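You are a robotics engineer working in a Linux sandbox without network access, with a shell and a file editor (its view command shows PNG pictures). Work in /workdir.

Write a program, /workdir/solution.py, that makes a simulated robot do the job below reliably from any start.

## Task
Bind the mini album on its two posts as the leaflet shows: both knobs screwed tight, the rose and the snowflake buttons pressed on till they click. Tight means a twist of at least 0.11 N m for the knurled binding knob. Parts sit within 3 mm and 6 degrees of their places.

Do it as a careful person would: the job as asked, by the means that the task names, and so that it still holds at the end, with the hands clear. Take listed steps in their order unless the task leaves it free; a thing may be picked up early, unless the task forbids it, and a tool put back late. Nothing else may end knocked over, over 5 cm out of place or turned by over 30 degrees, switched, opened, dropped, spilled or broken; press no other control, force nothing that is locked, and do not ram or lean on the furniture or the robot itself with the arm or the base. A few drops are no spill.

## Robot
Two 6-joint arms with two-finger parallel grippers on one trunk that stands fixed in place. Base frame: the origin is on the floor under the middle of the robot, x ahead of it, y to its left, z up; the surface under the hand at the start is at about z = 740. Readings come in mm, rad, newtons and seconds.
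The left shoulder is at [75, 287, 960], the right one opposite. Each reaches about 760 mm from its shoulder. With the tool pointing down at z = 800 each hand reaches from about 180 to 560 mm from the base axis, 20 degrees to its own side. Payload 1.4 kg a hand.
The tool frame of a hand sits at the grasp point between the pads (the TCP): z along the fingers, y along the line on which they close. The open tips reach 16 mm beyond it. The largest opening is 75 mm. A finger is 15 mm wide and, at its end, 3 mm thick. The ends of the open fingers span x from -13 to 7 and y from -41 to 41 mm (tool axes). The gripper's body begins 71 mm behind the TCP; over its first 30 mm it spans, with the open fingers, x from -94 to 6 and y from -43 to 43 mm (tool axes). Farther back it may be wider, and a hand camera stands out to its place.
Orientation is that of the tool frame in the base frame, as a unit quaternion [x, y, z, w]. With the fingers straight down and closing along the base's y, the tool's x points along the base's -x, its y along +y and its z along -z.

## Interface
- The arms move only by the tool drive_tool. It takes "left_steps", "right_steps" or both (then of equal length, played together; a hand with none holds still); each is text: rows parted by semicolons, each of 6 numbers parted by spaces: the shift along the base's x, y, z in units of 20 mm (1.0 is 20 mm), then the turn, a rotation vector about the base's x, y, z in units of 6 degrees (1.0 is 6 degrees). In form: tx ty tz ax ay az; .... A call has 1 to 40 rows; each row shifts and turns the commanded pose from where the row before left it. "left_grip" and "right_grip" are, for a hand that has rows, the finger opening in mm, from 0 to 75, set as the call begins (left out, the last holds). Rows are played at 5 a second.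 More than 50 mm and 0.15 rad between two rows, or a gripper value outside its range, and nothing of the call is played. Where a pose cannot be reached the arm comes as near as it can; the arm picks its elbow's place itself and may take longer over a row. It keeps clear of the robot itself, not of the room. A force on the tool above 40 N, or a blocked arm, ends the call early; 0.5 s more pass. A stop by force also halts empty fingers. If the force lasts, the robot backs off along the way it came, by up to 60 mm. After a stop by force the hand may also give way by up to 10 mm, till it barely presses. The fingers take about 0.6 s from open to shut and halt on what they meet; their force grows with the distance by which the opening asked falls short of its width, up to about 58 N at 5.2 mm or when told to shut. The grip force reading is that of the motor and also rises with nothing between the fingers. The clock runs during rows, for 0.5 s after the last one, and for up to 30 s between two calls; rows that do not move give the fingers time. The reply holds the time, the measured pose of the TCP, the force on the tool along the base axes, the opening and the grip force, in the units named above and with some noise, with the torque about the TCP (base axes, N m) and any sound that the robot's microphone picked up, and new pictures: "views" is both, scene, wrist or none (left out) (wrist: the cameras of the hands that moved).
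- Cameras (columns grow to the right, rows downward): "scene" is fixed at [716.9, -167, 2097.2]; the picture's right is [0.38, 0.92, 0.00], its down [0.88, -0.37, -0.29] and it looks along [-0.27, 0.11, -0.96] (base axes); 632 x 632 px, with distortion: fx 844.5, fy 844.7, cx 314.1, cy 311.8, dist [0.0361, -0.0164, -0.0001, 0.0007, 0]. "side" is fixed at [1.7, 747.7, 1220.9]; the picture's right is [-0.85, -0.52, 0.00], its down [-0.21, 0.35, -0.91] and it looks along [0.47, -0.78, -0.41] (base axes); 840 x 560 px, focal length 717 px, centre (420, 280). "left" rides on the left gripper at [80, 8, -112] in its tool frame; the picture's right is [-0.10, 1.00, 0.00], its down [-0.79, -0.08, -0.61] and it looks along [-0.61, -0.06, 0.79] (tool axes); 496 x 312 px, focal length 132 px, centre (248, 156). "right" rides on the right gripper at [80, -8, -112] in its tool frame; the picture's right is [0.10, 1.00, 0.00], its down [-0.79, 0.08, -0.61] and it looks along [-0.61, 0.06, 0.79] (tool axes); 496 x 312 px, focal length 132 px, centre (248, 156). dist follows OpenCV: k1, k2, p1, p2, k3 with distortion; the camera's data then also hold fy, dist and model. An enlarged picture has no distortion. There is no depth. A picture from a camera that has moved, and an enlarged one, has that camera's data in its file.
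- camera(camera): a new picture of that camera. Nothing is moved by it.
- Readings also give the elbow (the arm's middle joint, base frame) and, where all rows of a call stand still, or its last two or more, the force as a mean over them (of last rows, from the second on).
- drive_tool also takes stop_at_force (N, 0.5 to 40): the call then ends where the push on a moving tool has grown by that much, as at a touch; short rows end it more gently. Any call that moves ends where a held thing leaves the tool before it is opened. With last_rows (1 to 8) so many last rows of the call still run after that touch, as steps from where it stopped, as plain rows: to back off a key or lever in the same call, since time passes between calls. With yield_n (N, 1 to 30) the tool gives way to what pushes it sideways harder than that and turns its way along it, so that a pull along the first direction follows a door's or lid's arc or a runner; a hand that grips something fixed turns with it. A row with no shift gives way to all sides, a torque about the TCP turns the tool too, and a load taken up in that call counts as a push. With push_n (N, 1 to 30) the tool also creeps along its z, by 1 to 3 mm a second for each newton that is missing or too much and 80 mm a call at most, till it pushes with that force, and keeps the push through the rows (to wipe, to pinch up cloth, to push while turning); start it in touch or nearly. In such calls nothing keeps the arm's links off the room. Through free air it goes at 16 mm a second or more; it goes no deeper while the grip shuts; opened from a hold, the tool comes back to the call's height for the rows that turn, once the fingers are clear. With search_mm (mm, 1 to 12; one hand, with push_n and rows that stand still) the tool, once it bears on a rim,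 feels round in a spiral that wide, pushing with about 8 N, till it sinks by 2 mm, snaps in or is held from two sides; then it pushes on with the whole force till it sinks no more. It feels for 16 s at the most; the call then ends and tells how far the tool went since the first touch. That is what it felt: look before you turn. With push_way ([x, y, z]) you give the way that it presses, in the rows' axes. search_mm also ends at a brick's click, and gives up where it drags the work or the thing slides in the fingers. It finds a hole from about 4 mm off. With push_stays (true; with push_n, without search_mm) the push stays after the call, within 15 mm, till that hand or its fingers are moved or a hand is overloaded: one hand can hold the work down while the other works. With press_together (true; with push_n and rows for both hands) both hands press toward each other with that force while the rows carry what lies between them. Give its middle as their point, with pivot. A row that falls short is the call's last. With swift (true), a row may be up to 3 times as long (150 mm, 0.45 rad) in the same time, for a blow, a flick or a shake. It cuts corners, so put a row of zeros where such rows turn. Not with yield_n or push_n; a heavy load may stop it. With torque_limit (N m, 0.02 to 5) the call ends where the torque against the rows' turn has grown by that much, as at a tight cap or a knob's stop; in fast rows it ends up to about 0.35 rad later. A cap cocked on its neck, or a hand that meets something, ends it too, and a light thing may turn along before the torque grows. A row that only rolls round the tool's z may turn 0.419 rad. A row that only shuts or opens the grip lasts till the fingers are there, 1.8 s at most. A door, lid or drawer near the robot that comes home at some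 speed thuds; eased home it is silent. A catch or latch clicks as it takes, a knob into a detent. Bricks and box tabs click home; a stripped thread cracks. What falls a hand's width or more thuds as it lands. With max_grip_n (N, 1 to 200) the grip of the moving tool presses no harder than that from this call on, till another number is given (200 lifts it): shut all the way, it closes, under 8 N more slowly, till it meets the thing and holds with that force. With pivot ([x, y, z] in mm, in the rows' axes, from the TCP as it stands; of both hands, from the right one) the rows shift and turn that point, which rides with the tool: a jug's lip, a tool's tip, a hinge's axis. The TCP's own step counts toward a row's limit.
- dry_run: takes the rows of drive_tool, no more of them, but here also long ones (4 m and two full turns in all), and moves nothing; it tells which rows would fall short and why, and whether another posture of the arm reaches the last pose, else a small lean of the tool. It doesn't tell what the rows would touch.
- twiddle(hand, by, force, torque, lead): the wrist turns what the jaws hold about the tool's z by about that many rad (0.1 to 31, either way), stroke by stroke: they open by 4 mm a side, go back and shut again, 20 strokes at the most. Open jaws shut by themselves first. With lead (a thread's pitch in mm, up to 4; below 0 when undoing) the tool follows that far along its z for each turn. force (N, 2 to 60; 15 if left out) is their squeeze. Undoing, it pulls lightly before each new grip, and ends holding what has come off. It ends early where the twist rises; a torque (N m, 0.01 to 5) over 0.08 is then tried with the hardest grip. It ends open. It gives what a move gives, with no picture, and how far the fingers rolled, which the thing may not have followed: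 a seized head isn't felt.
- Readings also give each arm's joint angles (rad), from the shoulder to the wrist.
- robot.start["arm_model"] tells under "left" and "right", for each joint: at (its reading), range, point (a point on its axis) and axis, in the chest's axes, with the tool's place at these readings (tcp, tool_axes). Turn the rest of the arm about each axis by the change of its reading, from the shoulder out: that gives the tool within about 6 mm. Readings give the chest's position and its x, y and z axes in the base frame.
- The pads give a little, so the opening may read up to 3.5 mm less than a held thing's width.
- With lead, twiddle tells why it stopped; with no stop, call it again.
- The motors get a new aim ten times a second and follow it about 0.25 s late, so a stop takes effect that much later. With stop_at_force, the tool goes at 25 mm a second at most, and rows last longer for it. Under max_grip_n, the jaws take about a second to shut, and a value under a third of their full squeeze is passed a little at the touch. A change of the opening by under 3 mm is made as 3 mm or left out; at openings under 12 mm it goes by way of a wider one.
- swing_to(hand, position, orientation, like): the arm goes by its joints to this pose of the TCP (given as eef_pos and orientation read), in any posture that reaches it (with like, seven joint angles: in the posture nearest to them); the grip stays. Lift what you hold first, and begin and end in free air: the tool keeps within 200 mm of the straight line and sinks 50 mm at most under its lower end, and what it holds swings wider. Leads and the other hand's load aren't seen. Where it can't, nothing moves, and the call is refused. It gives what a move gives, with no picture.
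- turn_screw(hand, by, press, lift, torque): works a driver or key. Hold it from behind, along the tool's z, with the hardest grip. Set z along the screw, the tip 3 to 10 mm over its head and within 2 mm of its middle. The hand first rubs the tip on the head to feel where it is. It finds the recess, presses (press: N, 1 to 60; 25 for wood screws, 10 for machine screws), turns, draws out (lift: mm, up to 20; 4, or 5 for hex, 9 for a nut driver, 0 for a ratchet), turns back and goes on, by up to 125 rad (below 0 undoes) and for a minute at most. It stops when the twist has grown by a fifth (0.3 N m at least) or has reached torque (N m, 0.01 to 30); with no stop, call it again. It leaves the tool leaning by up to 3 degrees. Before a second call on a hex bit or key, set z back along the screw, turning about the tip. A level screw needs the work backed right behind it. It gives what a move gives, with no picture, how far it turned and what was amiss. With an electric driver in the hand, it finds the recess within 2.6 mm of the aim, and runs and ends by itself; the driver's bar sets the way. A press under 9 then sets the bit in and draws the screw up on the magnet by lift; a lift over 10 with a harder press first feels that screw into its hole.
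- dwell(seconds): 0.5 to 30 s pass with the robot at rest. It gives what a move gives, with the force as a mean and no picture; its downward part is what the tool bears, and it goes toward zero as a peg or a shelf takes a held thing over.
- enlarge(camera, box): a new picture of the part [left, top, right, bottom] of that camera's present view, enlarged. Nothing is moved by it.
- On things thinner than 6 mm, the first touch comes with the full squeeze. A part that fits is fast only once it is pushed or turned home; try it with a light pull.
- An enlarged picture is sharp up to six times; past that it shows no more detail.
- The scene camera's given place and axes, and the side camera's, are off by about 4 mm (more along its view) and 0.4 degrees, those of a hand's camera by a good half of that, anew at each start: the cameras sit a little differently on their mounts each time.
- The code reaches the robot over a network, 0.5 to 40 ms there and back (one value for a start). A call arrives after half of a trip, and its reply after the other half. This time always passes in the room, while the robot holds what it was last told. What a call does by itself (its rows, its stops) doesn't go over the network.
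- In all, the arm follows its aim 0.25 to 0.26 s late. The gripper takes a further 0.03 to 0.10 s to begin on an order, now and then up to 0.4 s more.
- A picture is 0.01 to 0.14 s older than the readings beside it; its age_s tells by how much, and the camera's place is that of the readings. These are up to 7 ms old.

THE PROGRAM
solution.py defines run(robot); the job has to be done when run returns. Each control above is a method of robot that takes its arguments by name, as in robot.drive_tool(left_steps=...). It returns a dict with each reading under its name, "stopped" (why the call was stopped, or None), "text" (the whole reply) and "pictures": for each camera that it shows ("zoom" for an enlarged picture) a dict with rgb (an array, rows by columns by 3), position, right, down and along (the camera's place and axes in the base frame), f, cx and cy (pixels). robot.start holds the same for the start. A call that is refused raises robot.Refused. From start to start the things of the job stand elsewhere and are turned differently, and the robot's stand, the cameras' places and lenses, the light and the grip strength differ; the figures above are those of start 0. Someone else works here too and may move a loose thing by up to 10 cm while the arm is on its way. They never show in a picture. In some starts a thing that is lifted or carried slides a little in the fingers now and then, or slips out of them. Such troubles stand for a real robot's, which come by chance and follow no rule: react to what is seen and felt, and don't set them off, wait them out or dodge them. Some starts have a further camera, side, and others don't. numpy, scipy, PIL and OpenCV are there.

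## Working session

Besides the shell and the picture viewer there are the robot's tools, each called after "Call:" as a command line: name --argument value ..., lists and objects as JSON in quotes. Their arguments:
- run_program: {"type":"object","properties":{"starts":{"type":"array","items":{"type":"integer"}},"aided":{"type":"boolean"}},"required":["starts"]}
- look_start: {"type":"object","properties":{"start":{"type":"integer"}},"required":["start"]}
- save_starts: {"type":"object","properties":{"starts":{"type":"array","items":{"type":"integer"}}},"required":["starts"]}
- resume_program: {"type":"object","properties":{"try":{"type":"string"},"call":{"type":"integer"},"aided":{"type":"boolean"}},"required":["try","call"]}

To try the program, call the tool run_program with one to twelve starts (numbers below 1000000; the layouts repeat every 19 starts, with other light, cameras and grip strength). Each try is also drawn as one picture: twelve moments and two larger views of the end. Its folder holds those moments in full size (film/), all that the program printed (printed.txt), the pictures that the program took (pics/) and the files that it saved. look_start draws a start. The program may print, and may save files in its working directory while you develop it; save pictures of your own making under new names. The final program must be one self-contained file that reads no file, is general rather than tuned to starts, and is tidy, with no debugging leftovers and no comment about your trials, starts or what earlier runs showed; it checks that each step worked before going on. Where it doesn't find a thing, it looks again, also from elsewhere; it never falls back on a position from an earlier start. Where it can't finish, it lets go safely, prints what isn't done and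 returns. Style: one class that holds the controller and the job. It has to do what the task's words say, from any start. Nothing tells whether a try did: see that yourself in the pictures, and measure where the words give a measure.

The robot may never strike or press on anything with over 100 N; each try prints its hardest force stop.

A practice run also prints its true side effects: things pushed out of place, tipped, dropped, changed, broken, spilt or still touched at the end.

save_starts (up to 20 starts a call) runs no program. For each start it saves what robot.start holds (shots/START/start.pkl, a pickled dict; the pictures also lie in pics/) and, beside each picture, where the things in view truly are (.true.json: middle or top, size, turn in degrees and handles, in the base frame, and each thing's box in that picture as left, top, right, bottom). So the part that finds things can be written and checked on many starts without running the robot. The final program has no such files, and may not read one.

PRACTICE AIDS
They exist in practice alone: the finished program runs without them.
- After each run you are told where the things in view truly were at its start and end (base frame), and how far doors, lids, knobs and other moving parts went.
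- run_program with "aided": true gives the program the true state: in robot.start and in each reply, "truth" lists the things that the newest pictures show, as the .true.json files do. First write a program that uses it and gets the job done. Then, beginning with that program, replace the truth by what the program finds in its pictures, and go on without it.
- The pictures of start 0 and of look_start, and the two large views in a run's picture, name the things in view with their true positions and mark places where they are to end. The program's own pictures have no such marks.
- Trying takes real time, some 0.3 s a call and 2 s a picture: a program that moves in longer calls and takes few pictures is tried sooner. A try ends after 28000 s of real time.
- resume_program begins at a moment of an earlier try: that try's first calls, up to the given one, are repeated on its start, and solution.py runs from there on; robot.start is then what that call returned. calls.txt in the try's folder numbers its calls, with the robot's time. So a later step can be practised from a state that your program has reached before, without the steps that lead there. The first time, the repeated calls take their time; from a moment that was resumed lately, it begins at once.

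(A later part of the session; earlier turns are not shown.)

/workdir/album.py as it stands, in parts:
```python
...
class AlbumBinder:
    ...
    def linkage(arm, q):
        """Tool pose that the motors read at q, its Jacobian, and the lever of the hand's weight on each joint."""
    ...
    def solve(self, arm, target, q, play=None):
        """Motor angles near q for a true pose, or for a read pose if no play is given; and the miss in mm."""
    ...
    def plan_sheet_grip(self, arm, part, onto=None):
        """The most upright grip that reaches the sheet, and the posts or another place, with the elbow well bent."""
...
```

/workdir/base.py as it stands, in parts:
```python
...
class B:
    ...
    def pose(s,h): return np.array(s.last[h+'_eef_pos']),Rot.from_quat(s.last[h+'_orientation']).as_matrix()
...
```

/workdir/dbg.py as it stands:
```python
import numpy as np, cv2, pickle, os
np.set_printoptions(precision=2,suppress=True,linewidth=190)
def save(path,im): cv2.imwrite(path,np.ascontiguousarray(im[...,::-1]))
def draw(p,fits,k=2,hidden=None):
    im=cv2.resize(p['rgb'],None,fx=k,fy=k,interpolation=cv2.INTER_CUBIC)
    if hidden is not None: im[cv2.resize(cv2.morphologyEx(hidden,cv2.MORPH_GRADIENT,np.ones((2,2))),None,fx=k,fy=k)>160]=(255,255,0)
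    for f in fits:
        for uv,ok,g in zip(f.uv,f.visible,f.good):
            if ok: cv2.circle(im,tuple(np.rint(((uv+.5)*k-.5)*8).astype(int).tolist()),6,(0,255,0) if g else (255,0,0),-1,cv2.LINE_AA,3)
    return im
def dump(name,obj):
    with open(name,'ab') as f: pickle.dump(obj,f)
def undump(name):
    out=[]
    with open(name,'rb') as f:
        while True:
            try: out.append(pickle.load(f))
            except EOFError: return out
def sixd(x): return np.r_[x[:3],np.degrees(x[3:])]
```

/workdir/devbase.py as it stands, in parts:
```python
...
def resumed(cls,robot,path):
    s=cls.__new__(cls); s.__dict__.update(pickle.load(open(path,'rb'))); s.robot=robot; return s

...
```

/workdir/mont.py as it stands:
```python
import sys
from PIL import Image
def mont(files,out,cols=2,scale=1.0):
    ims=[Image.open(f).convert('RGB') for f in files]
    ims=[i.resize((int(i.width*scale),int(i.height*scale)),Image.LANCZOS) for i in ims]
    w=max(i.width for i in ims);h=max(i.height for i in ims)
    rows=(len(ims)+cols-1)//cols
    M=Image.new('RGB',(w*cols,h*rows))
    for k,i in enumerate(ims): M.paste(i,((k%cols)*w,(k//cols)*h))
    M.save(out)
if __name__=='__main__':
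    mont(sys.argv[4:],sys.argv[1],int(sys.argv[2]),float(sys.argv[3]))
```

Call:
run_program --starts '[38,39,40,41,44,45,46,48,52,55]' --aided false

```text
start 38: the program ran to its end; ended at 1522 s after 762 calls; force stops 0; side effects: none; picture: runs/028_start38/film.png
truly, at the start (base frame, mm): purple album page middle [407.0, 263.0, 755.0], turned -84.0 degrees; spacer strip middle [403.0, -206.0, 754.0], turned -110.0 degrees; teal album page middle [500.0, 128.0, 755.0], turned -89.0 degrees; spacer strip middle [446.0, -223.0, 754.0], turned -113.0 degrees; white album page middle [328.0, 116.0, 755.0], turned -85.0 degrees; spacer strip middle [489.0, -240.0, 754.0], turned -111.0 degrees; red album page middle [493.0, 270.0, 755.0], turned -87.0 degrees; spacer strip middle [532.0, -256.0, 754.0], turned -109.0 degrees; green album page middle [322.0, 256.0, 755.0], turned -83.0 degrees; spacer strip middle [574.0, -273.0, 754.0], turned -112.0 degrees; album front cover middle [417.0, 122.0, 756.0], turned -88.0 degrees; knurled binding knob middle [327.0, -149.0, 747.0], turned -83.0 degrees; knurled binding knob middle [343.0, -311.0, 747.0], turned -51.0 degrees; paper rose middle [405.0, -123.0, 747.0], turned -93.0 degrees; snowflake button middle [616.0, -42.0, 744.0], turned -57.0 degrees; snowflake button middle [399.0, -69.0, 744.0], turned -17.0 degrees
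truly, at the end (base frame, mm): purple album page middle [486.0, -56.0, 758.0], turned -90.0 degrees; spacer strip middle [507.0, -55.0, 784.0], turned -89.0 degrees; teal album page middle [486.0, -56.0, 764.0], turned -90.0 degrees; spacer strip middle [507.0, -55.0, 778.0], turned -90.0 degrees; white album page middle [487.0, -56.0, 771.0], turned -90.0 degrees; spacer strip middle [507.0, -56.0, 772.0], turned -90.0 degrees; red album page middle [487.0, -56.0, 777.0], turned -90.0 degrees; spacer strip middle [507.0, -56.0, 766.0], turned -90.0 degrees; green album page middle [486.0, -55.0, 783.0], turned -90.0 degrees; spacer strip middle [507.0, -56.0, 759.0], turned -90.0 degrees; album front cover middle [490.0, -55.0, 790.0], turned -90.0 degrees; knurled binding knob middle [507.0, -19.0, 796.0], turned -122.0 degrees; knurled binding knob middle [507.0, -91.0, 796.0], turned -78.0 degrees; paper rose middle [483.0, -55.0, 796.0], turned -90.0 degrees; snowflake button middle [478.0, -92.0, 793.0], turned -80.0 degrees; snowflake button middle [477.0, -18.0, 793.0], turned -17.0 degrees

start 39: the program ran to its end; ended at 411 s after 153 calls; force stops 0; side effects: none; picture: runs/028_start39/film.png
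truly, at the start (base frame, mm): purple album page middle [504.0, 192.0, 755.0], turned -94.0 degrees; spacer strip middle [465.0, -275.0, 754.0], turned -89.0 degrees; teal album page middle [619.0, 47.0, 755.0], turned -93.0 degrees; spacer strip middle [511.0, -275.0, 754.0], turned -92.0 degrees; white album page middle [447.0, 47.0, 755.0], turned -89.0 degrees; spacer strip middle [557.0, -275.0, 754.0], turned -90.0 degrees; red album page middle [590.0, 183.0, 755.0], turned -97.0 degrees; spacer strip middle [603.0, -275.0, 754.0], turned -88.0 degrees; green album page middle [419.0, 201.0, 755.0], turned -93.0 degrees; spacer strip middle [649.0, -275.0, 754.0], turned -91.0 degrees; album front cover middle [536.0, 47.0, 756.0], turned -92.0 degrees; knurled binding knob middle [645.0, -123.0, 747.0], turned 35.0 degrees; knurled binding knob middle [374.0, -291.0, 747.0], turned -24.0 degrees; paper rose middle [354.0, 64.0, 747.0], turned 139.0 degrees; snowflake button middle [455.0, -363.0, 744.0], turned 87.0 degrees; snowflake button middle [417.0, -240.0, 744.0], turned -58.0 degrees
truly, at the end (base frame, mm): purple album page middle [479.0, 160.0, 755.0], turned -91.0 degrees; spacer strip middle [465.0, -275.0, 754.0], turned -89.0 degrees; teal album page middle [619.0, 47.0, 755.0], turned -93.0 degrees; spacer strip middle [511.0, -275.0, 754.0], turned -92.0 degrees; white album page middle [447.0, 47.0, 755.0], turned -89.0 degrees; spacer strip middle [557.0, -275.0, 754.0], turned -90.0 degrees; red album page middle [566.0, 156.0, 755.0], turned -94.0 degrees; spacer strip middle [603.0, -275.0, 754.0], turned -88.0 degrees; green album page middle [392.0, 165.0, 755.0], turned -93.0 degrees; spacer strip middle [649.0, -275.0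, 754.0], turned -91.0 degrees; album front cover middle [536.0, 47.0, 756.0], turned -92.0 degrees; knurled binding knob middle [645.0, -123.0, 747.0], turned 35.0 degrees; knurled binding knob middle [374.0, -291.0, 747.0], turned -24.0 degrees; paper rose middle [354.0, 64.0, 747.0], turned 139.0 degrees; snowflake button middle [455.0, -363.0, 744.0], turned 87.0 degrees; snowflake button middle [417.0, -240.0, 744.0], turned -58.0 degrees
Stopped: the purple would not go into place. Not yet fitted: purple, spacer, teal, spacer, white, spacer, red, spacer, green, spacer, cover, knob, knob, rose, button, button.

start 40: the program ran to its end; ended at 770 s after 241 calls; force stops 0; side effects: cot rack tipped; cot front tipped; cot back tipped; cot left tipped; cot right tipped; cot fence0 tipped; picture: runs/028_start40/film.png
truly, at the start (base frame, mm): purple album page middle [491.0, 361.0, 755.0], turned -87.0 degrees; spacer strip middle [375.0, -120.0, 754.0], turned -85.0 degrees; teal album page middle [480.0, 225.0, 755.0], turned -86.0 degrees; spacer strip middle [421.0, -117.0, 754.0], turned -88.0 degrees; white album page middle [310.0, 203.0, 755.0], turned -82.0 degrees; spacer strip middle [467.0, -114.0, 754.0], turned -86.0 degrees; red album page middle [577.0, 363.0, 755.0], turned -90.0 degrees; spacer strip middle [513.0, -111.0, 754.0], turned -84.0 degrees; green album page middle [405.0, 359.0, 755.0], turned -86.0 degrees; spacer strip middle [559.0, -108.0, 754.0], turned -87.0 degrees; album front cover middle [398.0, 214.0, 756.0], turned -85.0 degrees; knurled binding knob middle [337.0, 78.0, 747.0], turned 76.0 degrees; knurled binding knob middle [371.0, -261.0, 747.0], turned 156.0 degrees; paper rose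 middle [316.0, -210.0, 747.0], turned 98.0 degrees; snowflake button middle [452.0, -245.0, 744.0], turned 10.0 degrees; snowflake button middle [631.0, -195.0, 744.0], turned -98.0 degrees
truly, at the end (base frame, mm): purple album page middle [487.0, 44.0, 758.0], turned -90.0 degrees; spacer strip middle [360.0, -130.0, 754.0], turned -88.0 degrees; teal album page middle [480.0, 225.0, 755.0], turned -86.0 degrees; spacer strip middle [406.0, -129.0, 754.0], turned -90.0 degrees; white album page middle [310.0, 203.0, 755.0], turned -82.0 degrees; spacer strip middle [432.0, -150.0, 754.0], turned -99.0 degrees; red album page middle [577.0, 363.0, 755.0], turned -90.0 degrees; spacer strip middle [457.0, -197.0, 750.0], turned -125.0 degrees; green album page middle [405.0, 359.0, 755.0], turned -86.0 degrees; spacer strip middle [545.0, -126.0, 754.0], turned -90.0 degrees; album front cover middle [398.0, 214.0, 756.0], turned -85.0 degrees; knurled binding knob middle [337.0, 78.0, 747.0], turned 76.0 degrees; knurled binding knob middle [371.0, -261.0, 747.0], turned 156.0 degrees; paper rose middle [316.0, -210.0, 747.0], turned 98.0 degrees; snowflake button middle [443.0, -251.0, 744.0], turned -9.0 degrees; snowflake button middle [631.0, -195.0, 744.0], turned -98.0 degrees
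Stopped: the spacer would not go into place. Not yet fitted: spacer, teal, spacer, white, spacer, red, spacer, green, spacer, cover, knob, knob, rose, button, button.

start 41: the program ran to its end; ended at 1022 s after 577 calls; force stops 0; side effects: none; picture: runs/028_start41/film.png
truly, at the start (base frame, mm): purple album page middle [402.0, 284.0, 755.0], turned -85.0 degrees; spacer strip middle [309.0, -213.0, 754.0], turned -79.0 degrees; teal album page middle [505.0, 152.0, 755.0], turned -93.0 degrees; spacer strip middle [354.0, -204.0, 754.0], turned -82.0 degrees; white album page middle [333.0, 150.0, 755.0], turned -89.0 degrees; spacer strip middle [400.0, -196.0, 754.0], turned -80.0 degrees; red album page middle [488.0, 288.0, 755.0], turned -88.0 degrees; spacer strip middle [445.0, -188.0, 754.0], turned -78.0 degrees; green album page middle [316.0, 280.0, 755.0], turned -84.0 degrees; spacer strip middle [490.0, -179.0, 754.0], turned -81.0 degrees; album front cover middle [422.0, 151.0, 756.0], turned -92.0 degrees; knurled binding knob middle [549.0, -297.0, 747.0], turned 147.0 degrees; knurled binding knob middle [263.0, -90.0, 747.0], turned 63.0 degrees; paper rose middle [317.0, 59.0, 747.0], turned 142.0 degrees; snowflake button middle [550.0, -91.0, 744.0], turned -45.0 degrees; snowflake button middle [310.0, -81.0, 744.0], turned 43.0 degrees
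truly, at the end (base frame, mm): purple album page middle [436.0, -4.0, 758.0], turned -89.0 degrees; spacer strip middle [457.0, -4.0, 785.0], turned -89.0 degrees; teal album page middle [437.0, -5.0, 764.0], turned -89.0 degrees; spacer strip middle [457.0, -4.0, 778.0], turned -89.0 degrees; white album page middle [437.0, -5.0, 771.0], turned -89.0 degrees; spacer strip middle [456.0, -5.0, 772.0], turned -89.0 degrees; red album page middle [437.0, -5.0, 777.0], turned -89.0 degrees; spacer strip middle [457.0, -5.0, 766.0], turned -90.0 degrees; green album page middle [436.0, -5.0, 783.0], turned -89.0 degrees; spacer strip middle [457.0, -5.0, 759.0], turned -89.0 degrees; album front cover middle [440.0, -5.0, 790.0], turned -89.0 degrees; knurled binding knob middle [549.0, -297.0, 747.0], turned 147.0 degrees; knurled binding knob middle [457.0, 31.0, 796.0], turned 53.0 degrees; paper rose middle [317.0, 59.0, 747.0], turned 142.0 degrees; snowflake button middle [550.0, -91.0, 744.0], turned -45.0 degrees; snowflake button middle [310.0, -81.0, 744.0], turned 43.0 degrees
Stopped: the knob would not go into place. Not yet fitted: knob, rose, button, button.

start 44: the program ran to its end; ended at 1224 s after 625 calls; force stops 0; side effects: none; picture: runs/028_start44/film.png
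truly, at the start (base frame, mm): purple album page middle [394.0, 191.0, 755.0], turned -90.0 degrees; spacer strip middle [365.0, -275.0, 754.0], turned -89.0 degrees; teal album page middle [485.0, 47.0, 755.0], turned -98.0 degrees; spacer strip middle [411.0, -275.0, 754.0], turned -92.0 degrees; white album page middle [314.0, 62.0, 755.0], turned -94.0 degrees; spacer strip middle [457.0, -275.0, 754.0], turned -90.0 degrees; red album page middle [480.0, 189.0, 755.0], turned -93.0 degrees; spacer strip middle [503.0, -275.0, 754.0], turned -88.0 degrees; green album page middle [308.0, 194.0, 755.0], turned -89.0 degrees; spacer strip middle [549.0, -275.0, 754.0], turned -91.0 degrees; album front cover middle [403.0, 54.0, 756.0], turned -97.0 degrees; knurled binding knob middle [572.0, -362.0, 747.0], turned 71.0 degrees; knurled binding knob middle [517.0, -174.0, 747.0], turned 95.0 degrees; paper rose middle [267.0, -302.0, 747.0], turned 18.0 degrees; snowflake button middle [244.0, -221.0, 744.0], turned -42.0 degrees; snowflake button middle [513.0, -376.0, 744.0], turned -93.0 degrees
truly, at the end (base frame, mm): purple album page middle [437.0, -105.0, 758.0], turned -90.0 degrees; spacer strip middle [457.0, -105.0, 785.0], turned -90.0 degrees; teal album page middle [436.0, -105.0, 764.0], turned -90.0 degrees; spacer strip middle [457.0, -105.0, 778.0], turned -90.0 degrees; white album page middle [437.0, -105.0, 771.0], turned -90.0 degrees; spacer strip middle [457.0, -105.0, 772.0], turned -90.0 degrees; red album page middle [436.0, -106.0, 777.0], turned -90.0 degrees; spacer strip middle [457.0, -105.0, 766.0], turned -90.0 degrees; green album page middle [436.0, -105.0, 783.0], turned -90.0 degrees; spacer strip middle [457.0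, -105.0, 759.0], turned -90.0 degrees; album front cover middle [440.0, -106.0, 790.0], turned -89.0 degrees; knurled binding knob middle [572.0, -362.0, 747.0], turned 71.0 degrees; knurled binding knob middle [457.0, -69.0, 796.0], turned 71.0 degrees; paper rose middle [267.0, -302.0, 747.0], turned 18.0 degrees; snowflake button middle [244.0, -221.0, 744.0], turned -42.0 degrees; snowflake button middle [513.0, -376.0, 744.0], turned -93.0 degrees
Stopped: the knob would not go into place. Not yet fitted: knob, rose, button, button.

start 45: the program ran to its end; ended at 3000 s after 1767 calls; force stops 0; side effects: alb knob0 is still touched; picture: runs/028_start45/film.png
truly, at the start (base frame, mm): purple album page middle [515.0, 284.0, 755.0], turned -90.0 degrees; spacer strip middle [468.0, -201.0, 754.0], turned -84.0 degrees; teal album page middle [621.0, 144.0, 755.0], turned -97.0 degrees; spacer strip middle [514.0, -196.0, 754.0], turned -87.0 degrees; white album page middle [450.0, 156.0, 755.0], turned -93.0 degrees; spacer strip middle [559.0, -192.0, 754.0], turned -85.0 degrees; red album page middle [601.0, 281.0, 755.0], turned -93.0 degrees; spacer strip middle [605.0, -188.0, 754.0], turned -83.0 degrees; green album page middle [429.0, 288.0, 755.0], turned -89.0 degrees; spacer strip middle [651.0, -183.0, 754.0], turned -86.0 degrees; album front cover middle [539.0, 150.0, 756.0], turned -96.0 degrees; knurled binding knob middle [458.0, -75.0, 747.0], turned -177.0 degrees; knurled binding knob middle [342.0, -112.0, 747.0], turned -44.0 degrees; paper rose middle [348.0, 13.0, 747.0], turned -111.0 degrees; snowflake button middle [400.0, 50.0, 744.0], turned 124.0 degrees; snowflake button middle [394.0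, -240.0, 744.0], turned 173.0 degrees
truly, at the end (base frame, mm): purple album page middle [537.0, -4.0, 758.0], turned -90.0 degrees; spacer strip middle [557.0, -5.0, 785.0], turned -91.0 degrees; teal album page middle [537.0, -4.0, 764.0], turned -90.0 degrees; spacer strip middle [558.0, -5.0, 778.0], turned -90.0 degrees; white album page middle [537.0, -4.0, 771.0], turned -91.0 degrees; spacer strip middle [558.0, -5.0, 772.0], turned -91.0 degrees; red album page middle [537.0, -5.0, 777.0], turned -90.0 degrees; spacer strip middle [557.0, -5.0, 766.0], turned -90.0 degrees; green album page middle [537.0, -4.0, 783.0], turned -91.0 degrees; spacer strip middle [557.0, -5.0, 759.0], turned -90.0 degrees; album front cover middle [541.0, -5.0, 790.0], turned -89.0 degrees; knurled binding knob middle [560.0, 35.0, 813.0], turned -162.0 degrees; knurled binding knob middle [558.0, 31.0, 796.0], turned -47.0 degrees; paper rose middle [348.0, 13.0, 747.0], turned -111.0 degrees; snowflake button middle [400.0, 50.0, 744.0], turned 124.0 degrees; snowflake button middle [394.0, -240.0, 744.0], turned 173.0 degrees

start 46: the program ran to its end; ended at 1105 s after 501 calls; force stops 0; side effects: none; picture: runs/028_start46/film.png
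truly, at the start (base frame, mm): purple album page middle [427.0, 346.0, 755.0], turned -91.0 degrees; spacer strip middle [289.0, -100.0, 754.0], turned -95.0 degrees; teal album page middle [483.0, 199.0, 755.0], turned -93.0 degrees; spacer strip middle [335.0, -105.0, 754.0], turned -98.0 degrees; white album page middle [311.0, 200.0, 755.0], turned -89.0 degrees; spacer strip middle [381.0, -110.0, 754.0], turned -96.0 degrees; red album page middle [513.0, 342.0, 755.0], turned -94.0 degrees; spacer strip middle [427.0, -114.0, 754.0], turned -94.0 degrees; green album page middle [341.0, 350.0, 755.0], turned -90.0 degrees; spacer strip middle [472.0, -119.0, 754.0], turned -97.0 degrees; album front cover middle [400.0, 199.0, 756.0], turned -92.0 degrees; knurled binding knob middle [566.0, -229.0, 747.0], turned -152.0 degrees; knurled binding knob middle [674.0, -172.0, 747.0], turned -158.0 degrees; paper rose middle [326.0, 4.0, 747.0], turned -54.0 degrees; snowflake button middle [328.0, -233.0, 744.0], turned -159.0 degrees; snowflake button middle [244.0, -224.0, 744.0], turned 105.0 degrees
truly, at the end (base frame, mm): purple album page middle [436.0, 46.0, 758.0], turned -90.0 degrees; spacer strip middle [457.0, 46.0, 784.0], turned -90.0 degrees; teal album page middle [436.0, 46.0, 764.0], turned -90.0 degrees; spacer strip middle [456.0, 46.0, 778.0], turned -90.0 degrees; white album page middle [436.0, 46.0, 771.0], turned -90.0 degrees; spacer strip middle [457.0, 45.0, 772.0], turned -90.0 degrees; red album page middle [436.0, 45.0, 777.0], turned -90.0 degrees; spacer strip middle [457.0, 45.0, 765.0], turned -90.0 degrees; green album page middle [436.0, 46.0, 783.0], turned -90.0 degrees; spacer strip middle [457.0, 46.0, 759.0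], turned -90.0 degrees; album front cover middle [439.0, 45.0, 790.0], turned -90.0 degrees; knurled binding knob middle [566.0, -229.0, 747.0], turned -152.0 degrees; knurled binding knob middle [674.0, -172.0, 747.0], turned -158.0 degrees; paper rose middle [326.0, 4.0, 747.0], turned -54.0 degrees; snowflake button middle [328.0, -233.0, 744.0], turned -159.0 degrees; snowflake button middle [244.0, -224.0, 744.0], turned 105.0 degrees
Stopped: the knob would not go into place. Not yet fitted: knob, knob, rose, button, button.

start 48: the program ran to its end; ended at 1342 s after 692 calls; force stops 0; side effects: none; picture: runs/028_start48/film.png
truly, at the start (base frame, mm): purple album page middle [500.0, 212.0, 755.0], turned -95.0 degrees; spacer strip middle [293.0, -296.0, 754.0], turned -81.0 degrees; teal album page middle [516.0, 48.0, 755.0], turned -93.0 degrees; spacer strip middle [339.0, -290.0, 754.0], turned -84.0 degrees; white album page middle [344.0, 46.0, 755.0], turned -89.0 degrees; spacer strip middle [385.0, -283.0, 754.0], turned -82.0 degrees; red album page middle [585.0, 201.0, 755.0], turned -98.0 degrees; spacer strip middle [430.0, -277.0, 754.0], turned -80.0 degrees; green album page middle [415.0, 223.0, 755.0], turned -94.0 degrees; spacer strip middle [476.0, -270.0, 754.0], turned -83.0 degrees; album front cover middle [434.0, 47.0, 756.0], turned -92.0 degrees; knurled binding knob middle [401.0, -413.0, 747.0], turned -155.0 degrees; knurled binding knob middle [554.0, -295.0, 747.0], turned 103.0 degrees; paper rose middle [274.0, -86.0, 747.0], turned -66.0 degrees; snowflake button middle [536.0, -237.0, 744.0], turned -83.0 degrees; snowflake button middle [331.0, -117.0, 744.0], turned -87.0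 degrees
truly, at the end (base frame, mm): purple album page middle [436.0, -106.0, 758.0], turned -90.0 degrees; spacer strip middle [456.0, -105.0, 784.0], turned -90.0 degrees; teal album page middle [436.0, -106.0, 764.0], turned -90.0 degrees; spacer strip middle [457.0, -106.0, 778.0], turned -90.0 degrees; white album page middle [436.0, -106.0, 771.0], turned -90.0 degrees; spacer strip middle [457.0, -106.0, 772.0], turned -90.0 degrees; red album page middle [436.0, -106.0, 777.0], turned -90.0 degrees; spacer strip middle [457.0, -106.0, 766.0], turned -90.0 degrees; green album page middle [436.0, -106.0, 783.0], turned -90.0 degrees; spacer strip middle [456.0, -106.0, 759.0], turned -90.0 degrees; album front cover middle [439.0, -106.0, 790.0], turned -90.0 degrees; knurled binding knob middle [457.0, -70.0, 796.0], turned -149.0 degrees; knurled binding knob middle [457.0, -142.0, 796.0], turned 75.0 degrees; paper rose middle [432.0, -106.0, 796.0], turned -83.0 degrees; snowflake button middle [427.0, -143.0, 793.0], turned -67.0 degrees; snowflake button middle [426.0, -69.0, 793.0], turned -88.0 degrees

start 52: the program ran to its end; ended at 1432 s after 736 calls; force stops 0; side effects: none; picture: runs/028_start52/film.png
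truly, at the start (base frame, mm): purple album page middle [561.0, 190.0, 755.0], turned -83.0 degrees; spacer strip middle [365.0, -275.0, 754.0], turned -89.0 degrees; teal album page middle [519.0, 47.0, 755.0], turned -93.0 degrees; spacer strip middle [411.0, -275.0, 754.0], turned -92.0 degrees; white album page middle [347.0, 47.0, 755.0], turned -89.0 degrees; spacer strip middle [457.0, -275.0, 754.0], turned -90.0 degrees; red album page middle [646.0, 198.0, 755.0], turned -86.0 degrees; spacer strip middle [503.0, -275.0, 754.0], turned -88.0 degrees; green album page middle [475.0, 182.0, 755.0], turned -82.0 degrees; spacer strip middle [549.0, -275.0, 754.0], turned -91.0 degrees; album front cover middle [436.0, 47.0, 756.0], turned -92.0 degrees; knurled binding knob middle [563.0, -137.0, 747.0], turned -156.0 degrees; knurled binding knob middle [516.0, -157.0, 747.0], turned 22.0 degrees; paper rose middle [329.0, -390.0, 747.0], turned 115.0 degrees; snowflake button middle [539.0, -369.0, 744.0], turned 114.0 degrees; snowflake button middle [336.0, -192.0, 744.0], turned 76.0 degrees
truly, at the end (base frame, mm): purple album page middle [436.0, -105.0, 758.0], turned -90.0 degrees; spacer strip middle [456.0, -105.0, 784.0], turned -90.0 degrees; teal album page middle [436.0, -105.0, 764.0], turned -90.0 degrees; spacer strip middle [457.0, -105.0, 778.0], turned -90.0 degrees; white album page middle [436.0, -105.0, 771.0], turned -90.0 degrees; spacer strip middle [456.0, -105.0, 772.0], turned -90.0 degrees; red album page middle [436.0, -105.0, 777.0], turned -90.0 degrees; spacer strip middle [456.0, -105.0, 766.0], turned -90.0 degrees; green album page middle [436.0, -105.0, 783.0], turned -90.0 degrees; spacer strip middle [456.0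, -105.0, 759.0], turned -90.0 degrees; album front cover middle [439.0, -105.0, 790.0], turned -89.0 degrees; knurled binding knob middle [457.0, -141.0, 796.0], turned -169.0 degrees; knurled binding knob middle [456.0, -69.0, 796.0], turned -3.0 degrees; paper rose middle [432.0, -105.0, 796.0], turned 161.0 degrees; snowflake button middle [427.0, -142.0, 793.0], turned 145.0 degrees; snowflake button middle [426.0, -68.0, 793.0], turned 86.0 degrees

start 55: the program ran to its end; ended at 1356 s after 713 calls; force stops 2, the hardest at 43 N; side effects: none; picture: runs/028_start55/film.png
truly, at the start (base frame, mm): purple album page middle [538.0, 361.0, 755.0], turned -87.0 degrees; spacer strip middle [381.0, -117.0, 754.0], turned -91.0 degrees; teal album page middle [559.0, 210.0, 755.0], turned -89.0 degrees; spacer strip middle [427.0, -119.0, 754.0], turned -94.0 degrees; white album page middle [387.0, 199.0, 755.0], turned -85.0 degrees; spacer strip middle [473.0, -120.0, 754.0], turned -92.0 degrees; red album page middle [624.0, 363.0, 755.0], turned -90.0 degrees; spacer strip middle [519.0, -121.0, 754.0], turned -90.0 degrees; green album page middle [452.0, 360.0, 755.0], turned -86.0 degrees; spacer strip middle [565.0, -123.0, 754.0], turned -93.0 degrees; album front cover middle [476.0, 205.0, 756.0], turned -88.0 degrees; knurled binding knob middle [473.0, -252.0, 747.0], turned -40.0 degrees; knurled binding knob middle [295.0, -154.0, 747.0], turned 35.0 degrees; paper rose middle [317.0, 98.0, 747.0], turned 139.0 degrees; snowflake button middle [576.0, -5.0, 744.0], turned 66.0 degrees; snowflake button middle [389.0, 82.0, 744.0], turned -61.0 degrees
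truly, at the end (base frame, mm): purple album page middle [487.0, 45.0, 758.0], turned -90.0 degrees; spacer strip middle [506.0, 46.0, 784.0], turned -90.0 degrees; teal album page middle [486.0, 45.0, 764.0], turned -90.0 degrees; spacer strip middle [507.0, 45.0, 778.0], turned -90.0 degrees; white album page middle [486.0, 45.0, 771.0], turned -90.0 degrees; spacer strip middle [506.0, 45.0, 772.0], turned -90.0 degrees; red album page middle [487.0, 45.0, 777.0], turned -90.0 degrees; spacer strip middle [507.0, 45.0, 765.0], turned -90.0 degrees; green album page middle [486.0, 45.0, 783.0], turned -90.0 degrees; spacer strip middle [507.0, 45.0, 759.0], turned -90.0 degrees; album front cover middle [490.0, 45.0, 790.0], turned -90.0 degrees; knurled binding knob middle [473.0, -252.0, 747.0], turned -40.0 degrees; knurled binding knob middle [285.0, -240.0, 747.0], turned 14.0 degrees; paper rose middle [317.0, 98.0, 747.0], turned 139.0 degrees; snowflake button middle [576.0, -5.0, 744.0], turned 66.0 degrees; snowflake button middle [389.0, 82.0, 744.0], turned -61.0 degrees
```

```bash
cd /workdir; for s in 38 39 40 41 44 45 46 48 52 55; do echo "#### $s"; grep -E "=====" runs/028_start$s/log.txt | awk '{printf "%s %s %s | ", $2,$3,$4} END {print $0}' | cut -c1-620; done
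```

```text
#### 38
purple t=84 wall=294 | spacer t=135 wall=342 | teal t=196 wall=414 | spacer t=275 wall=501 | white t=334 wall=565 | spacer t=412 wall=640 | red t=488 wall=721 | spacer t=565 wall=791 | green t=618 wall=849 | spacer t=710 wall=956 | cover t=751 wall=1012 | knob t=805 wall=1080 | knob t=1055 wall=1773 | rose t=1273 wall=2312 | button t=1316 wall=2404 | button t=1366 wall=2509 | END todo [] | ===== END todo [] t=1522 wall=2781 cpu=200
#### 39
purple t=89 wall=296 | END todo ['purple', | ===== END todo ['purple', 'spacer', 'teal', 'spacer', 'white', 'spacer', 'red', 'spacer', 'green', 'spacer', 'cover', 'knob', 'knob', 'rose', 'button', 'button'] t=411 wall=580 cpu=123
#### 40
purple t=153 wall=409 | spacer t=208 wall=462 | END todo ['spacer', | ===== END todo ['spacer', 'teal', 'spacer', 'white', 'spacer', 'red', 'spacer', 'green', 'spacer', 'cover', 'knob', 'knob', 'rose', 'button', 'button'] t=770 wall=880 cpu=170
#### 41
purple t=82 wall=287 | spacer t=129 wall=330 | teal t=214 wall=423 | spacer t=257 wall=469 | white t=306 wall=522 | spacer t=348 wall=571 | red t=401 wall=639 | spacer t=458 wall=704 | green t=516 wall=774 | spacer t=562 wall=831 | cover t=614 wall=914 | knob t=664 wall=984 | knob t=872 wall=1481 | END todo ['knob', | ===== END todo ['knob', 'rose', 'button', 'button'] t=1022 wall=1613 cpu=112
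#### 44
purple t=82 wall=283 | spacer t=131 wall=328 | teal t=188 wall=379 | spacer t=266 wall=467 | white t=318 wall=522 | spacer t=365 wall=575 | red t=442 wall=668 | spacer t=503 wall=731 | green t=577 wall=829 | spacer t=628 wall=892 | cover t=682 wall=977 | knob t=721 wall=1027 | knob t=937 wall=1516 | END todo ['knob', | ===== END todo ['knob', 'rose', 'button', 'button'] t=1224 wall=1821 cpu=141
#### 45
purple t=85 wall=278 | spacer t=131 wall=320 | teal t=224 wall=419 | spacer t=279 wall=475 | white t=383 wall=592 | spacer t=447 wall=654 | red t=502 wall=709 | spacer t=580 wall=781 | green t=625 wall=830 | spacer t=673 wall=890 | cover t=714 wall=952 | knob t=768 wall=1056 | ===== knob t=768 wall=1056 cpu=109 calls=438 16:17
#### 46
purple t=82 wall=292 | spacer t=123 wall=330 | teal t=189 wall=403 | spacer t=240 wall=458 | white t=298 wall=524 | spacer t=344 wall=578 | red t=395 wall=638 | spacer t=440 wall=690 | green t=485 wall=748 | spacer t=531 wall=810 | cover t=578 wall=867 | knob t=616 wall=923 | END todo ['knob', | ===== END todo ['knob', 'knob', 'rose', 'button', 'button'] t=1105 wall=1471 cpu=322
#### 48
purple t=84 wall=281 | spacer t=130 wall=322 | teal t=186 wall=383 | spacer t=274 wall=477 | white t=354 wall=566 | spacer t=408 wall=624 | red t=475 wall=693 | spacer t=536 wall=757 | green t=589 wall=815 | spacer t=632 wall=870 | cover t=682 wall=960 | knob t=741 wall=1050 | knob t=986 wall=1590 | rose t=1199 wall=2111 | button t=1242 wall=2193 | button t=1291 wall=2273 | END todo [] | ===== END todo [] t=1342 wall=2360 cpu=130
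#### 52
purple t=81 wall=279 | spacer t=125 wall=319 | teal t=226 wall=425 | spacer t=284 wall=487 | white t=340 wall=546 | spacer t=429 wall=652 | red t=471 wall=695 | spacer t=530 wall=759 | green t=577 wall=819 | spacer t=623 wall=878 | cover t=675 wall=957 | knob t=718 wall=1011 | knob t=931 wall=1480 | rose t=1193 wall=2017 | button t=1306 wall=2225 | button t=1379 wall=2365 | END todo [] | ===== END todo [] t=1432 wall=2458 cpu=138
#### 55
purple t=83 wall=288 | spacer t=131 wall=334 | teal t=185 wall=385 | spacer t=248 wall=459 | white t=323 wall=551 | spacer t=367 wall=603 | red t=459 wall=701 | spacer t=696 wall=970 | green t=740 wall=1021 | spacer t=858 wall=1163 | cover t=924 wall=1226 | knob t=982 wall=1308 | ===== knob t=982 wall=1308 cpu=120 calls=584 16:20
```

```bash
cd /workdir; cut -c1-200 runs/028_start39/log.txt | grep -v "aim miss" | head -70
```

```text
SURVEY jig [ 531.97 -106.72  752.      0.      0.      0.  ] button[ 448 -366    0  740] button[ 409 -243    0  740] cover[533  46  -3 740] green[419 202  -3 744] knob[ 641 -128    0  740] knob[ 365 -
[2] fingers right 0.94 65 [ 3.82 -0.17 -1.2  -0.    0.    0.01]
[3] jig right 0.88 119 [ 6.01  8.38  0.62  0.18 -0.24  3.45]
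[4] jig right 0.89 134 [-1.04 -1.24 -0.24 -0.2   0.38  0.08]
[5] jig right 0.92 143 [-0.03  0.    0.57  0.19 -0.36 -0.02]
[6] jig right 0.94 142 [ 0.55  0.34 -0.31  0.05  0.13  0.02]
[7] jig right 0.87 140 [ 1.13 -0.2   0.15  0.01 -0.02 -0.15]
[8] fingers left 0.98 52 [ 5.62  0.75 -5.17  0.02  0.   -0.02]
[9] jig left 0.85 141 [ 1.61  6.   -3.73 -0.04  3.27  1.14]
[10] jig left 0.89 141 [ 1.   -0.93  2.38 -0.64 -0.37 -0.11]
[11] jig left 0.94 139 [-0.06  0.24 -1.41  0.06 -0.01 -0.15]
[12] jig left 0.82 141 [ 0.12 -0.43  0.87  0.04 -0.07  0.14]
[13] jig left 0.84 130 [ 0.85  0.3   0.11 -0.21 -0.09  0.15]
===== purple t=89 wall=296 cpu=59 calls=32 16:04
   plan leans=[35. 24.] cost=12.4 bends=[0.67 1.77] relay=0
[14] purple right 0.87 104 [-2.81 -0.92  3.61  0.39 -0.04  1.57]
[15] purple right 0.94 125 [ 0.03  0.58 -0.11  0.26  0.15  0.13]
   down miss=[-14.06 -28.97  47.81   2.56   3.53  -0.03]
   shut miss=[-14.06 -28.97  47.81   2.56   3.53  -0.03] w=13.95
   plan leans=[35. 24.] cost=11.7 bends=[0.74 1.78] relay=0
[16] purple right 0.90 122 [-0.03 -0.39  0.03 -0.13 -0.02 -0.16]
[17] purple right 0.94 128 [ 0.11  0.39 -0.1   0.09  0.04  0.18]
   down miss=[-16.76 -28.79  47.8    2.24   3.77   0.36]
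   shut miss=[-16.76 -28.79  47.8    2.24   3.77   0.36] w=13.95
   plan leans=[35. 24.] cost=11.71 bends=[0.74 1.78] relay=0
[18] purple right 0.89 127 [-0.22 -0.43  0.3  -0.08  0.01 -0.18]
[19] purple right 0.94 126 [ 0.39  0.46 -0.24  0.13  0.02  0.09]
   down miss=[-14.6  -27.73  47.12   2.29   3.52   0.52]
   shut miss=[-14.6  -27.73  47.12   2.29   3.52   0.52] w=13.95
   plan leans=[35. 24.] cost=11.71 bends=[0.74 1.77] relay=0
[20] purple right 0.90 123 [-0.01 -0.79  0.11 -0.12  0.06 -0.15]
[21] purple right 0.94 126 [0.1  0.63 0.04 0.08 0.02 0.16]
   down miss=[-14.28 -26.24  51.19   2.88   3.26   0.63]
   shut miss=[-14.28 -26.24  51.19   2.88   3.26   0.63] w=13.95
   plan leans=[35. 24.] cost=11.71 bends=[0.74 1.77] relay=0
[22] purple right 0.88 123 [-5.4  -7.08 -0.07 -0.09 -0.01  1.46]
[23] purple right 0.95 128 [-0.1   0.36  0.07  0.1   0.02  0.14]
   down miss=[-12.09 -24.44  52.25   3.37   2.93   0.73]
   shut miss=[-12.09 -24.44  52.25   3.37   2.93   0.73] w=13.95
   plan leans=[35. 20.] cost=10.71 bends=[0.74 1.69] relay=0
[24] purple right 0.90 125 [-0.14 -0.35  0.01 -0.04 -0.01 -0.14]
[25] purple right 0.93 126 [ 0.3   0.24 -0.41  0.07  0.01  0.16]
   down miss=[-15.22 -31.82  44.68   1.86   4.04  -0.11]
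   shut miss=[-15.22 -31.82  44.68   1.86   4.04  -0.11] w=13.59
   plan leans=[35. 20.] cost=10.71 bends=[0.74 1.69] relay=0
[26] purple right 0.89 124 [ -8.61 -12.91   0.05  -0.01  -0.09   0.36]
[27] purple right 0.93 124 [ 0.21  0.36 -0.1   0.13 -0.03  0.21]
   down miss=[ -8.68 -24.98  55.15   3.21   2.73   0.19]
   shut miss=[ -8.68 -24.98  55.15   3.21   2.73   0.19] w=13.59
   plan leans=[30. 20.] cost=8.72 bends=[0.74 1.66] relay=0
[28] purple right 0.89 119 [ 0.02 -0.42  0.12 -0.02 -0.08 -0.19]
[29] purple right 0.93 128 [ 0.08  0.56  0.48  0.02 -0.09  0.15]
   down miss=[-13.62 -28.86  47.23   2.26   3.61  -0.39]
   shut miss=[-13.62 -28.86  47.23   2.26   3.61  -0.39] w=13.59
   plan leans=[30. 20.] cost=8.72 bends=[0.74 1.65] relay=0
[30] purple right 0.89 122 [-0.17 -0.53 -0.01 -0.02 -0.05 -0.15]
[31] purple right 0.93 125 [ 0.36  0.77  1.02  0.13 -0.16  0.12]
   down miss=[-14.08 -26.62  47.93   2.85   3.02  -0.15]
   shut miss=[-14.08 -26.62  47.93   2.85   3.02  -0.15] w=13.59
   plan leans=[30. 20.] cost=8.72 bends=[0.74 1.65] relay=0
[32] purple right 0.89 121 [ -9.62 -13.47  -0.36   0.02  -0.14   0.67]
[33] purple right 0.92 126 [-0.33 -0.15 -0.19  0.03 -0.02  0.13]
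   down miss=[ -9.57 -23.91  53.63   3.5    2.41  -0.07]
   shut miss=[ -9.57 -23.91  53.63   3.5    2.41  -0.07] w=13.59
===== END todo ['purple', 'spacer', 'teal', 'spacer', 'white', 'spacer', 'red', 'spacer', 'green', 'spacer', 'cover', 'knob', 'knob', 'rose', 'button', 'button'] t=411 wall=580 cpu=123
```

View /workdir/runs/028_start39/film.png

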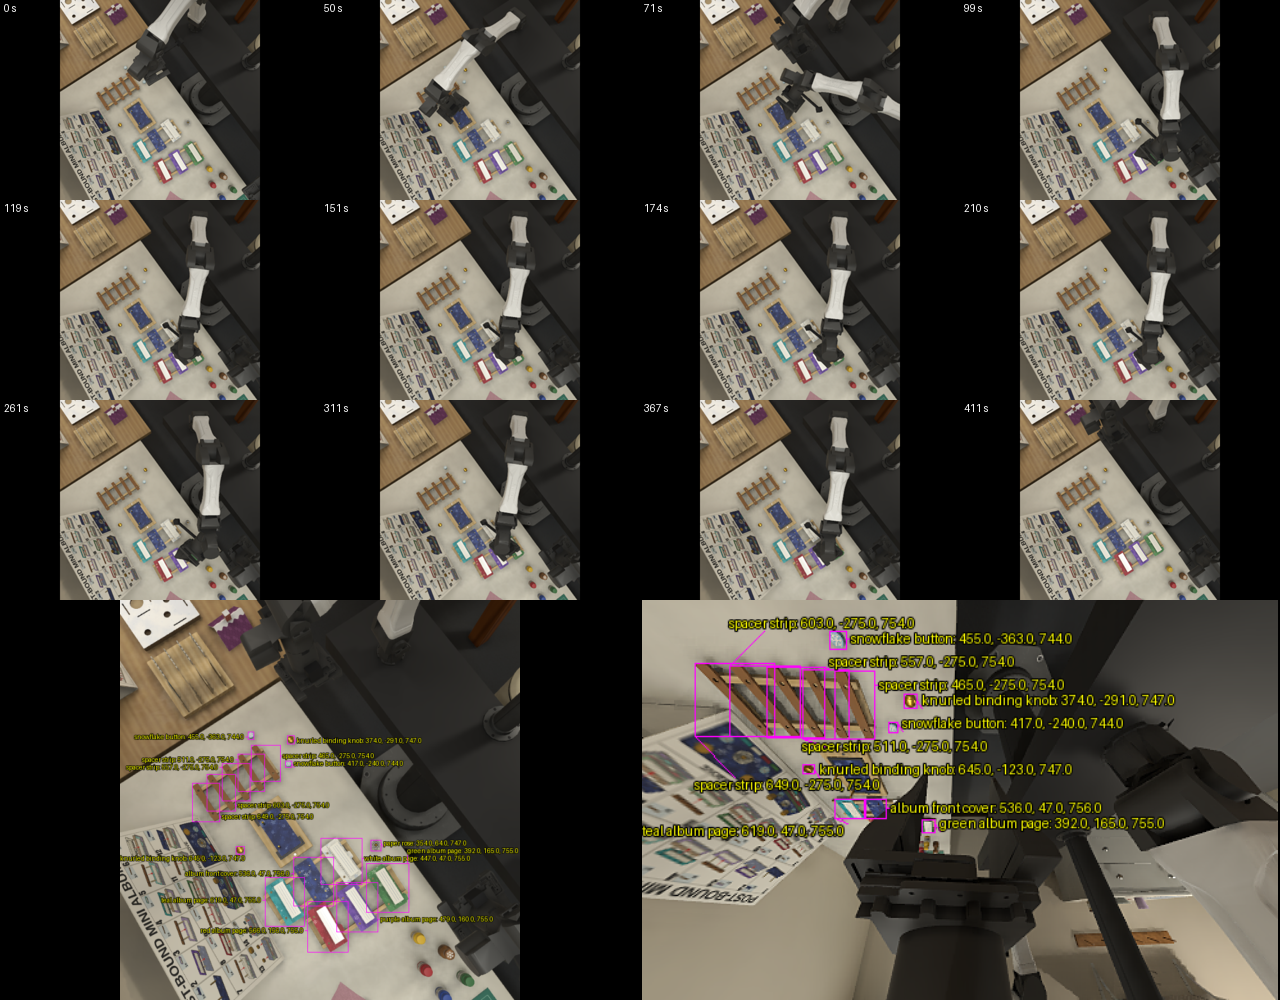

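```bash
cd /workdir; ls runs/028_start39 runs/028_start39/film; sed -n 30,48p runs/028_start39/calls.txt | cut -c1-250
```

```text
runs/028_start39:
calls.txt
d001_view.jpg
d002_fingers.jpg
d003_jig.jpg
d004_jig.jpg
d005_jig.jpg
d006_jig.jpg
d007_jig.jpg
d008_fingers.jpg
d009_jig.jpg
d010_jig.jpg
d011_jig.jpg
d012_jig.jpg
d013_jig.jpg
d014_purple.jpg
d015_purple.jpg
d016_purple.jpg
d017_purple.jpg
d018_purple.jpg
d019_purple.jpg
d020_purple.jpg
d021_purple.jpg
d022_purple.jpg
d023_purple.jpg
d024_purple.jpg
d025_purple.jpg
d026_purple.jpg
d027_purple.jpg
d028_purple.jpg
d029_purple.jpg
d030_purple.jpg
d031_purple.jpg
d032_purple.jpg
d033_purple.jpg
film
film.png
log.pkl
log.txt
pics
printed.txt
solution.py
state00.pkl

runs/028_start39/film:
00_0s.png
01_50s.png
02_71s.png
03_99s.png
04_119s.png
05_151s.png
06_174s.png
07_210s.png
08_261s.png
09_311s.png
10_367s.png
11_411s.png
30 84.4 s drive_tool
31 84.4 s enlarge
32 88.8 s drive_tool
33 99.2 s drive_tool
34 99.2 s enlarge
35 102.0 s drive_tool
36 102.1 s enlarge
37 105.5 s drive_tool
38 109.4 s drive_tool
39 112.8 s drive_tool
40 116.5 s drive_tool
41 119.3 s drive_tool
42 120.4 s drive_tool
43 121.5 s drive_tool
44 123.5 s drive_tool
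45 132.0 s drive_tool
46 132.0 s enlarge
47 134.6 s drive_tool
48 134.6 s enlarge
```

```bash
cd /workdir; cat > tmp/i39.py <<'E'
import sys; sys.path.insert(0,'/workdir')
from devbase import *
np.set_printoptions(precision=3,suppress=True,linewidth=200)
L=list(undump('runs/028_start39/log.pkl'))
s=resumed(AlbumBinder,None,'runs/028_start39/state00.pkl')
part=[p for p in s.loose if p.kind=='purple'][0]
print('range',s.right.range.T)
for e in L:
    if e['tag']=='purple' and e['n']<18:
        a=e['arm']; print(e['n'],'q',a.q,'tool',e['tool'][:3,3],'cmd',a.command[:3,3],'read',s.linkage(a,a.q)[0][:3,3])
for arm in (s.left,s.right):
    g=s.plan_sheet_grip(arm,part)
    print(arm.name, g and (np.degrees(g.leans),g.cost,g.bends))
    if g:
        for T in (part.pose@g.approach@g.pose,part.pose@g.pose):
            print(T[:3,3],s.solve(arm,T,L[13]['arm'].q if arm is s.right else arm.q,np.zeros(6)))
E
python tmp/i39.py; python mont.py tmp/m.png 3 1 runs/028_start39/film/0[345]_*.png
```

```text
range [[-2.583 -1.536  0.035 -1.536  0.035 -2.059]
 [ 3.019  2.059  3.054  1.536  3.107  2.059]]
14 q [ 0.988  1.084  0.962  0.427  2.024 -0.841] tool [470.648 142.406 842.147] cmd [488.412 177.78  784.707] read [478.769 149.039 843.009]
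15 q [ 0.841  0.979  1.07   0.366  1.421 -0.757] tool [468.229 154.705 841.338] cmd [488.964 190.163 788.305] read [478.298 160.025 844.867]
16 q [ 0.979  1.068  0.915  0.403  1.995 -0.862] tool [482.66  155.823 866.049] cmd [493.984 191.016 806.548] read [490.118 163.169 870.09 ]
17 q [ 0.844  0.975  1.08   0.367  1.421 -0.756] tool [465.342 154.224 839.882] cmd [488.746 190.053 787.74 ] read [475.19  159.642 843.294]
left (array([25., 24.]), np.float64(13.72505578641276), (np.float64(1.9579360925760942), np.float64(0.8233677668565834)))
[480.407 200.868 789.904] (array([ 0.16 ,  0.558,  2.013,  0.172,  1.136, -1.482]), 0.00011016686417575621)
[492.172 199.632 763.335] (array([ 0.158,  0.662,  1.969,  0.113,  1.135, -1.483]), 0.0003503561044519397)
right (array([35., 24.]), np.float64(12.401760770800703), (np.float64(0.6668733106547976), np.float64(1.7728411568918372)))
[479.204 186.575 789.237] (array([ 0.891,  1.249,  0.764,  0.415,  1.533, -0.76 ]), 0.009818714904933697)
[490.968 185.338 762.668] (array([ 0.874,  1.343,  0.681,  0.404,  1.521, -0.773]), 0.0004540179028233595)
```

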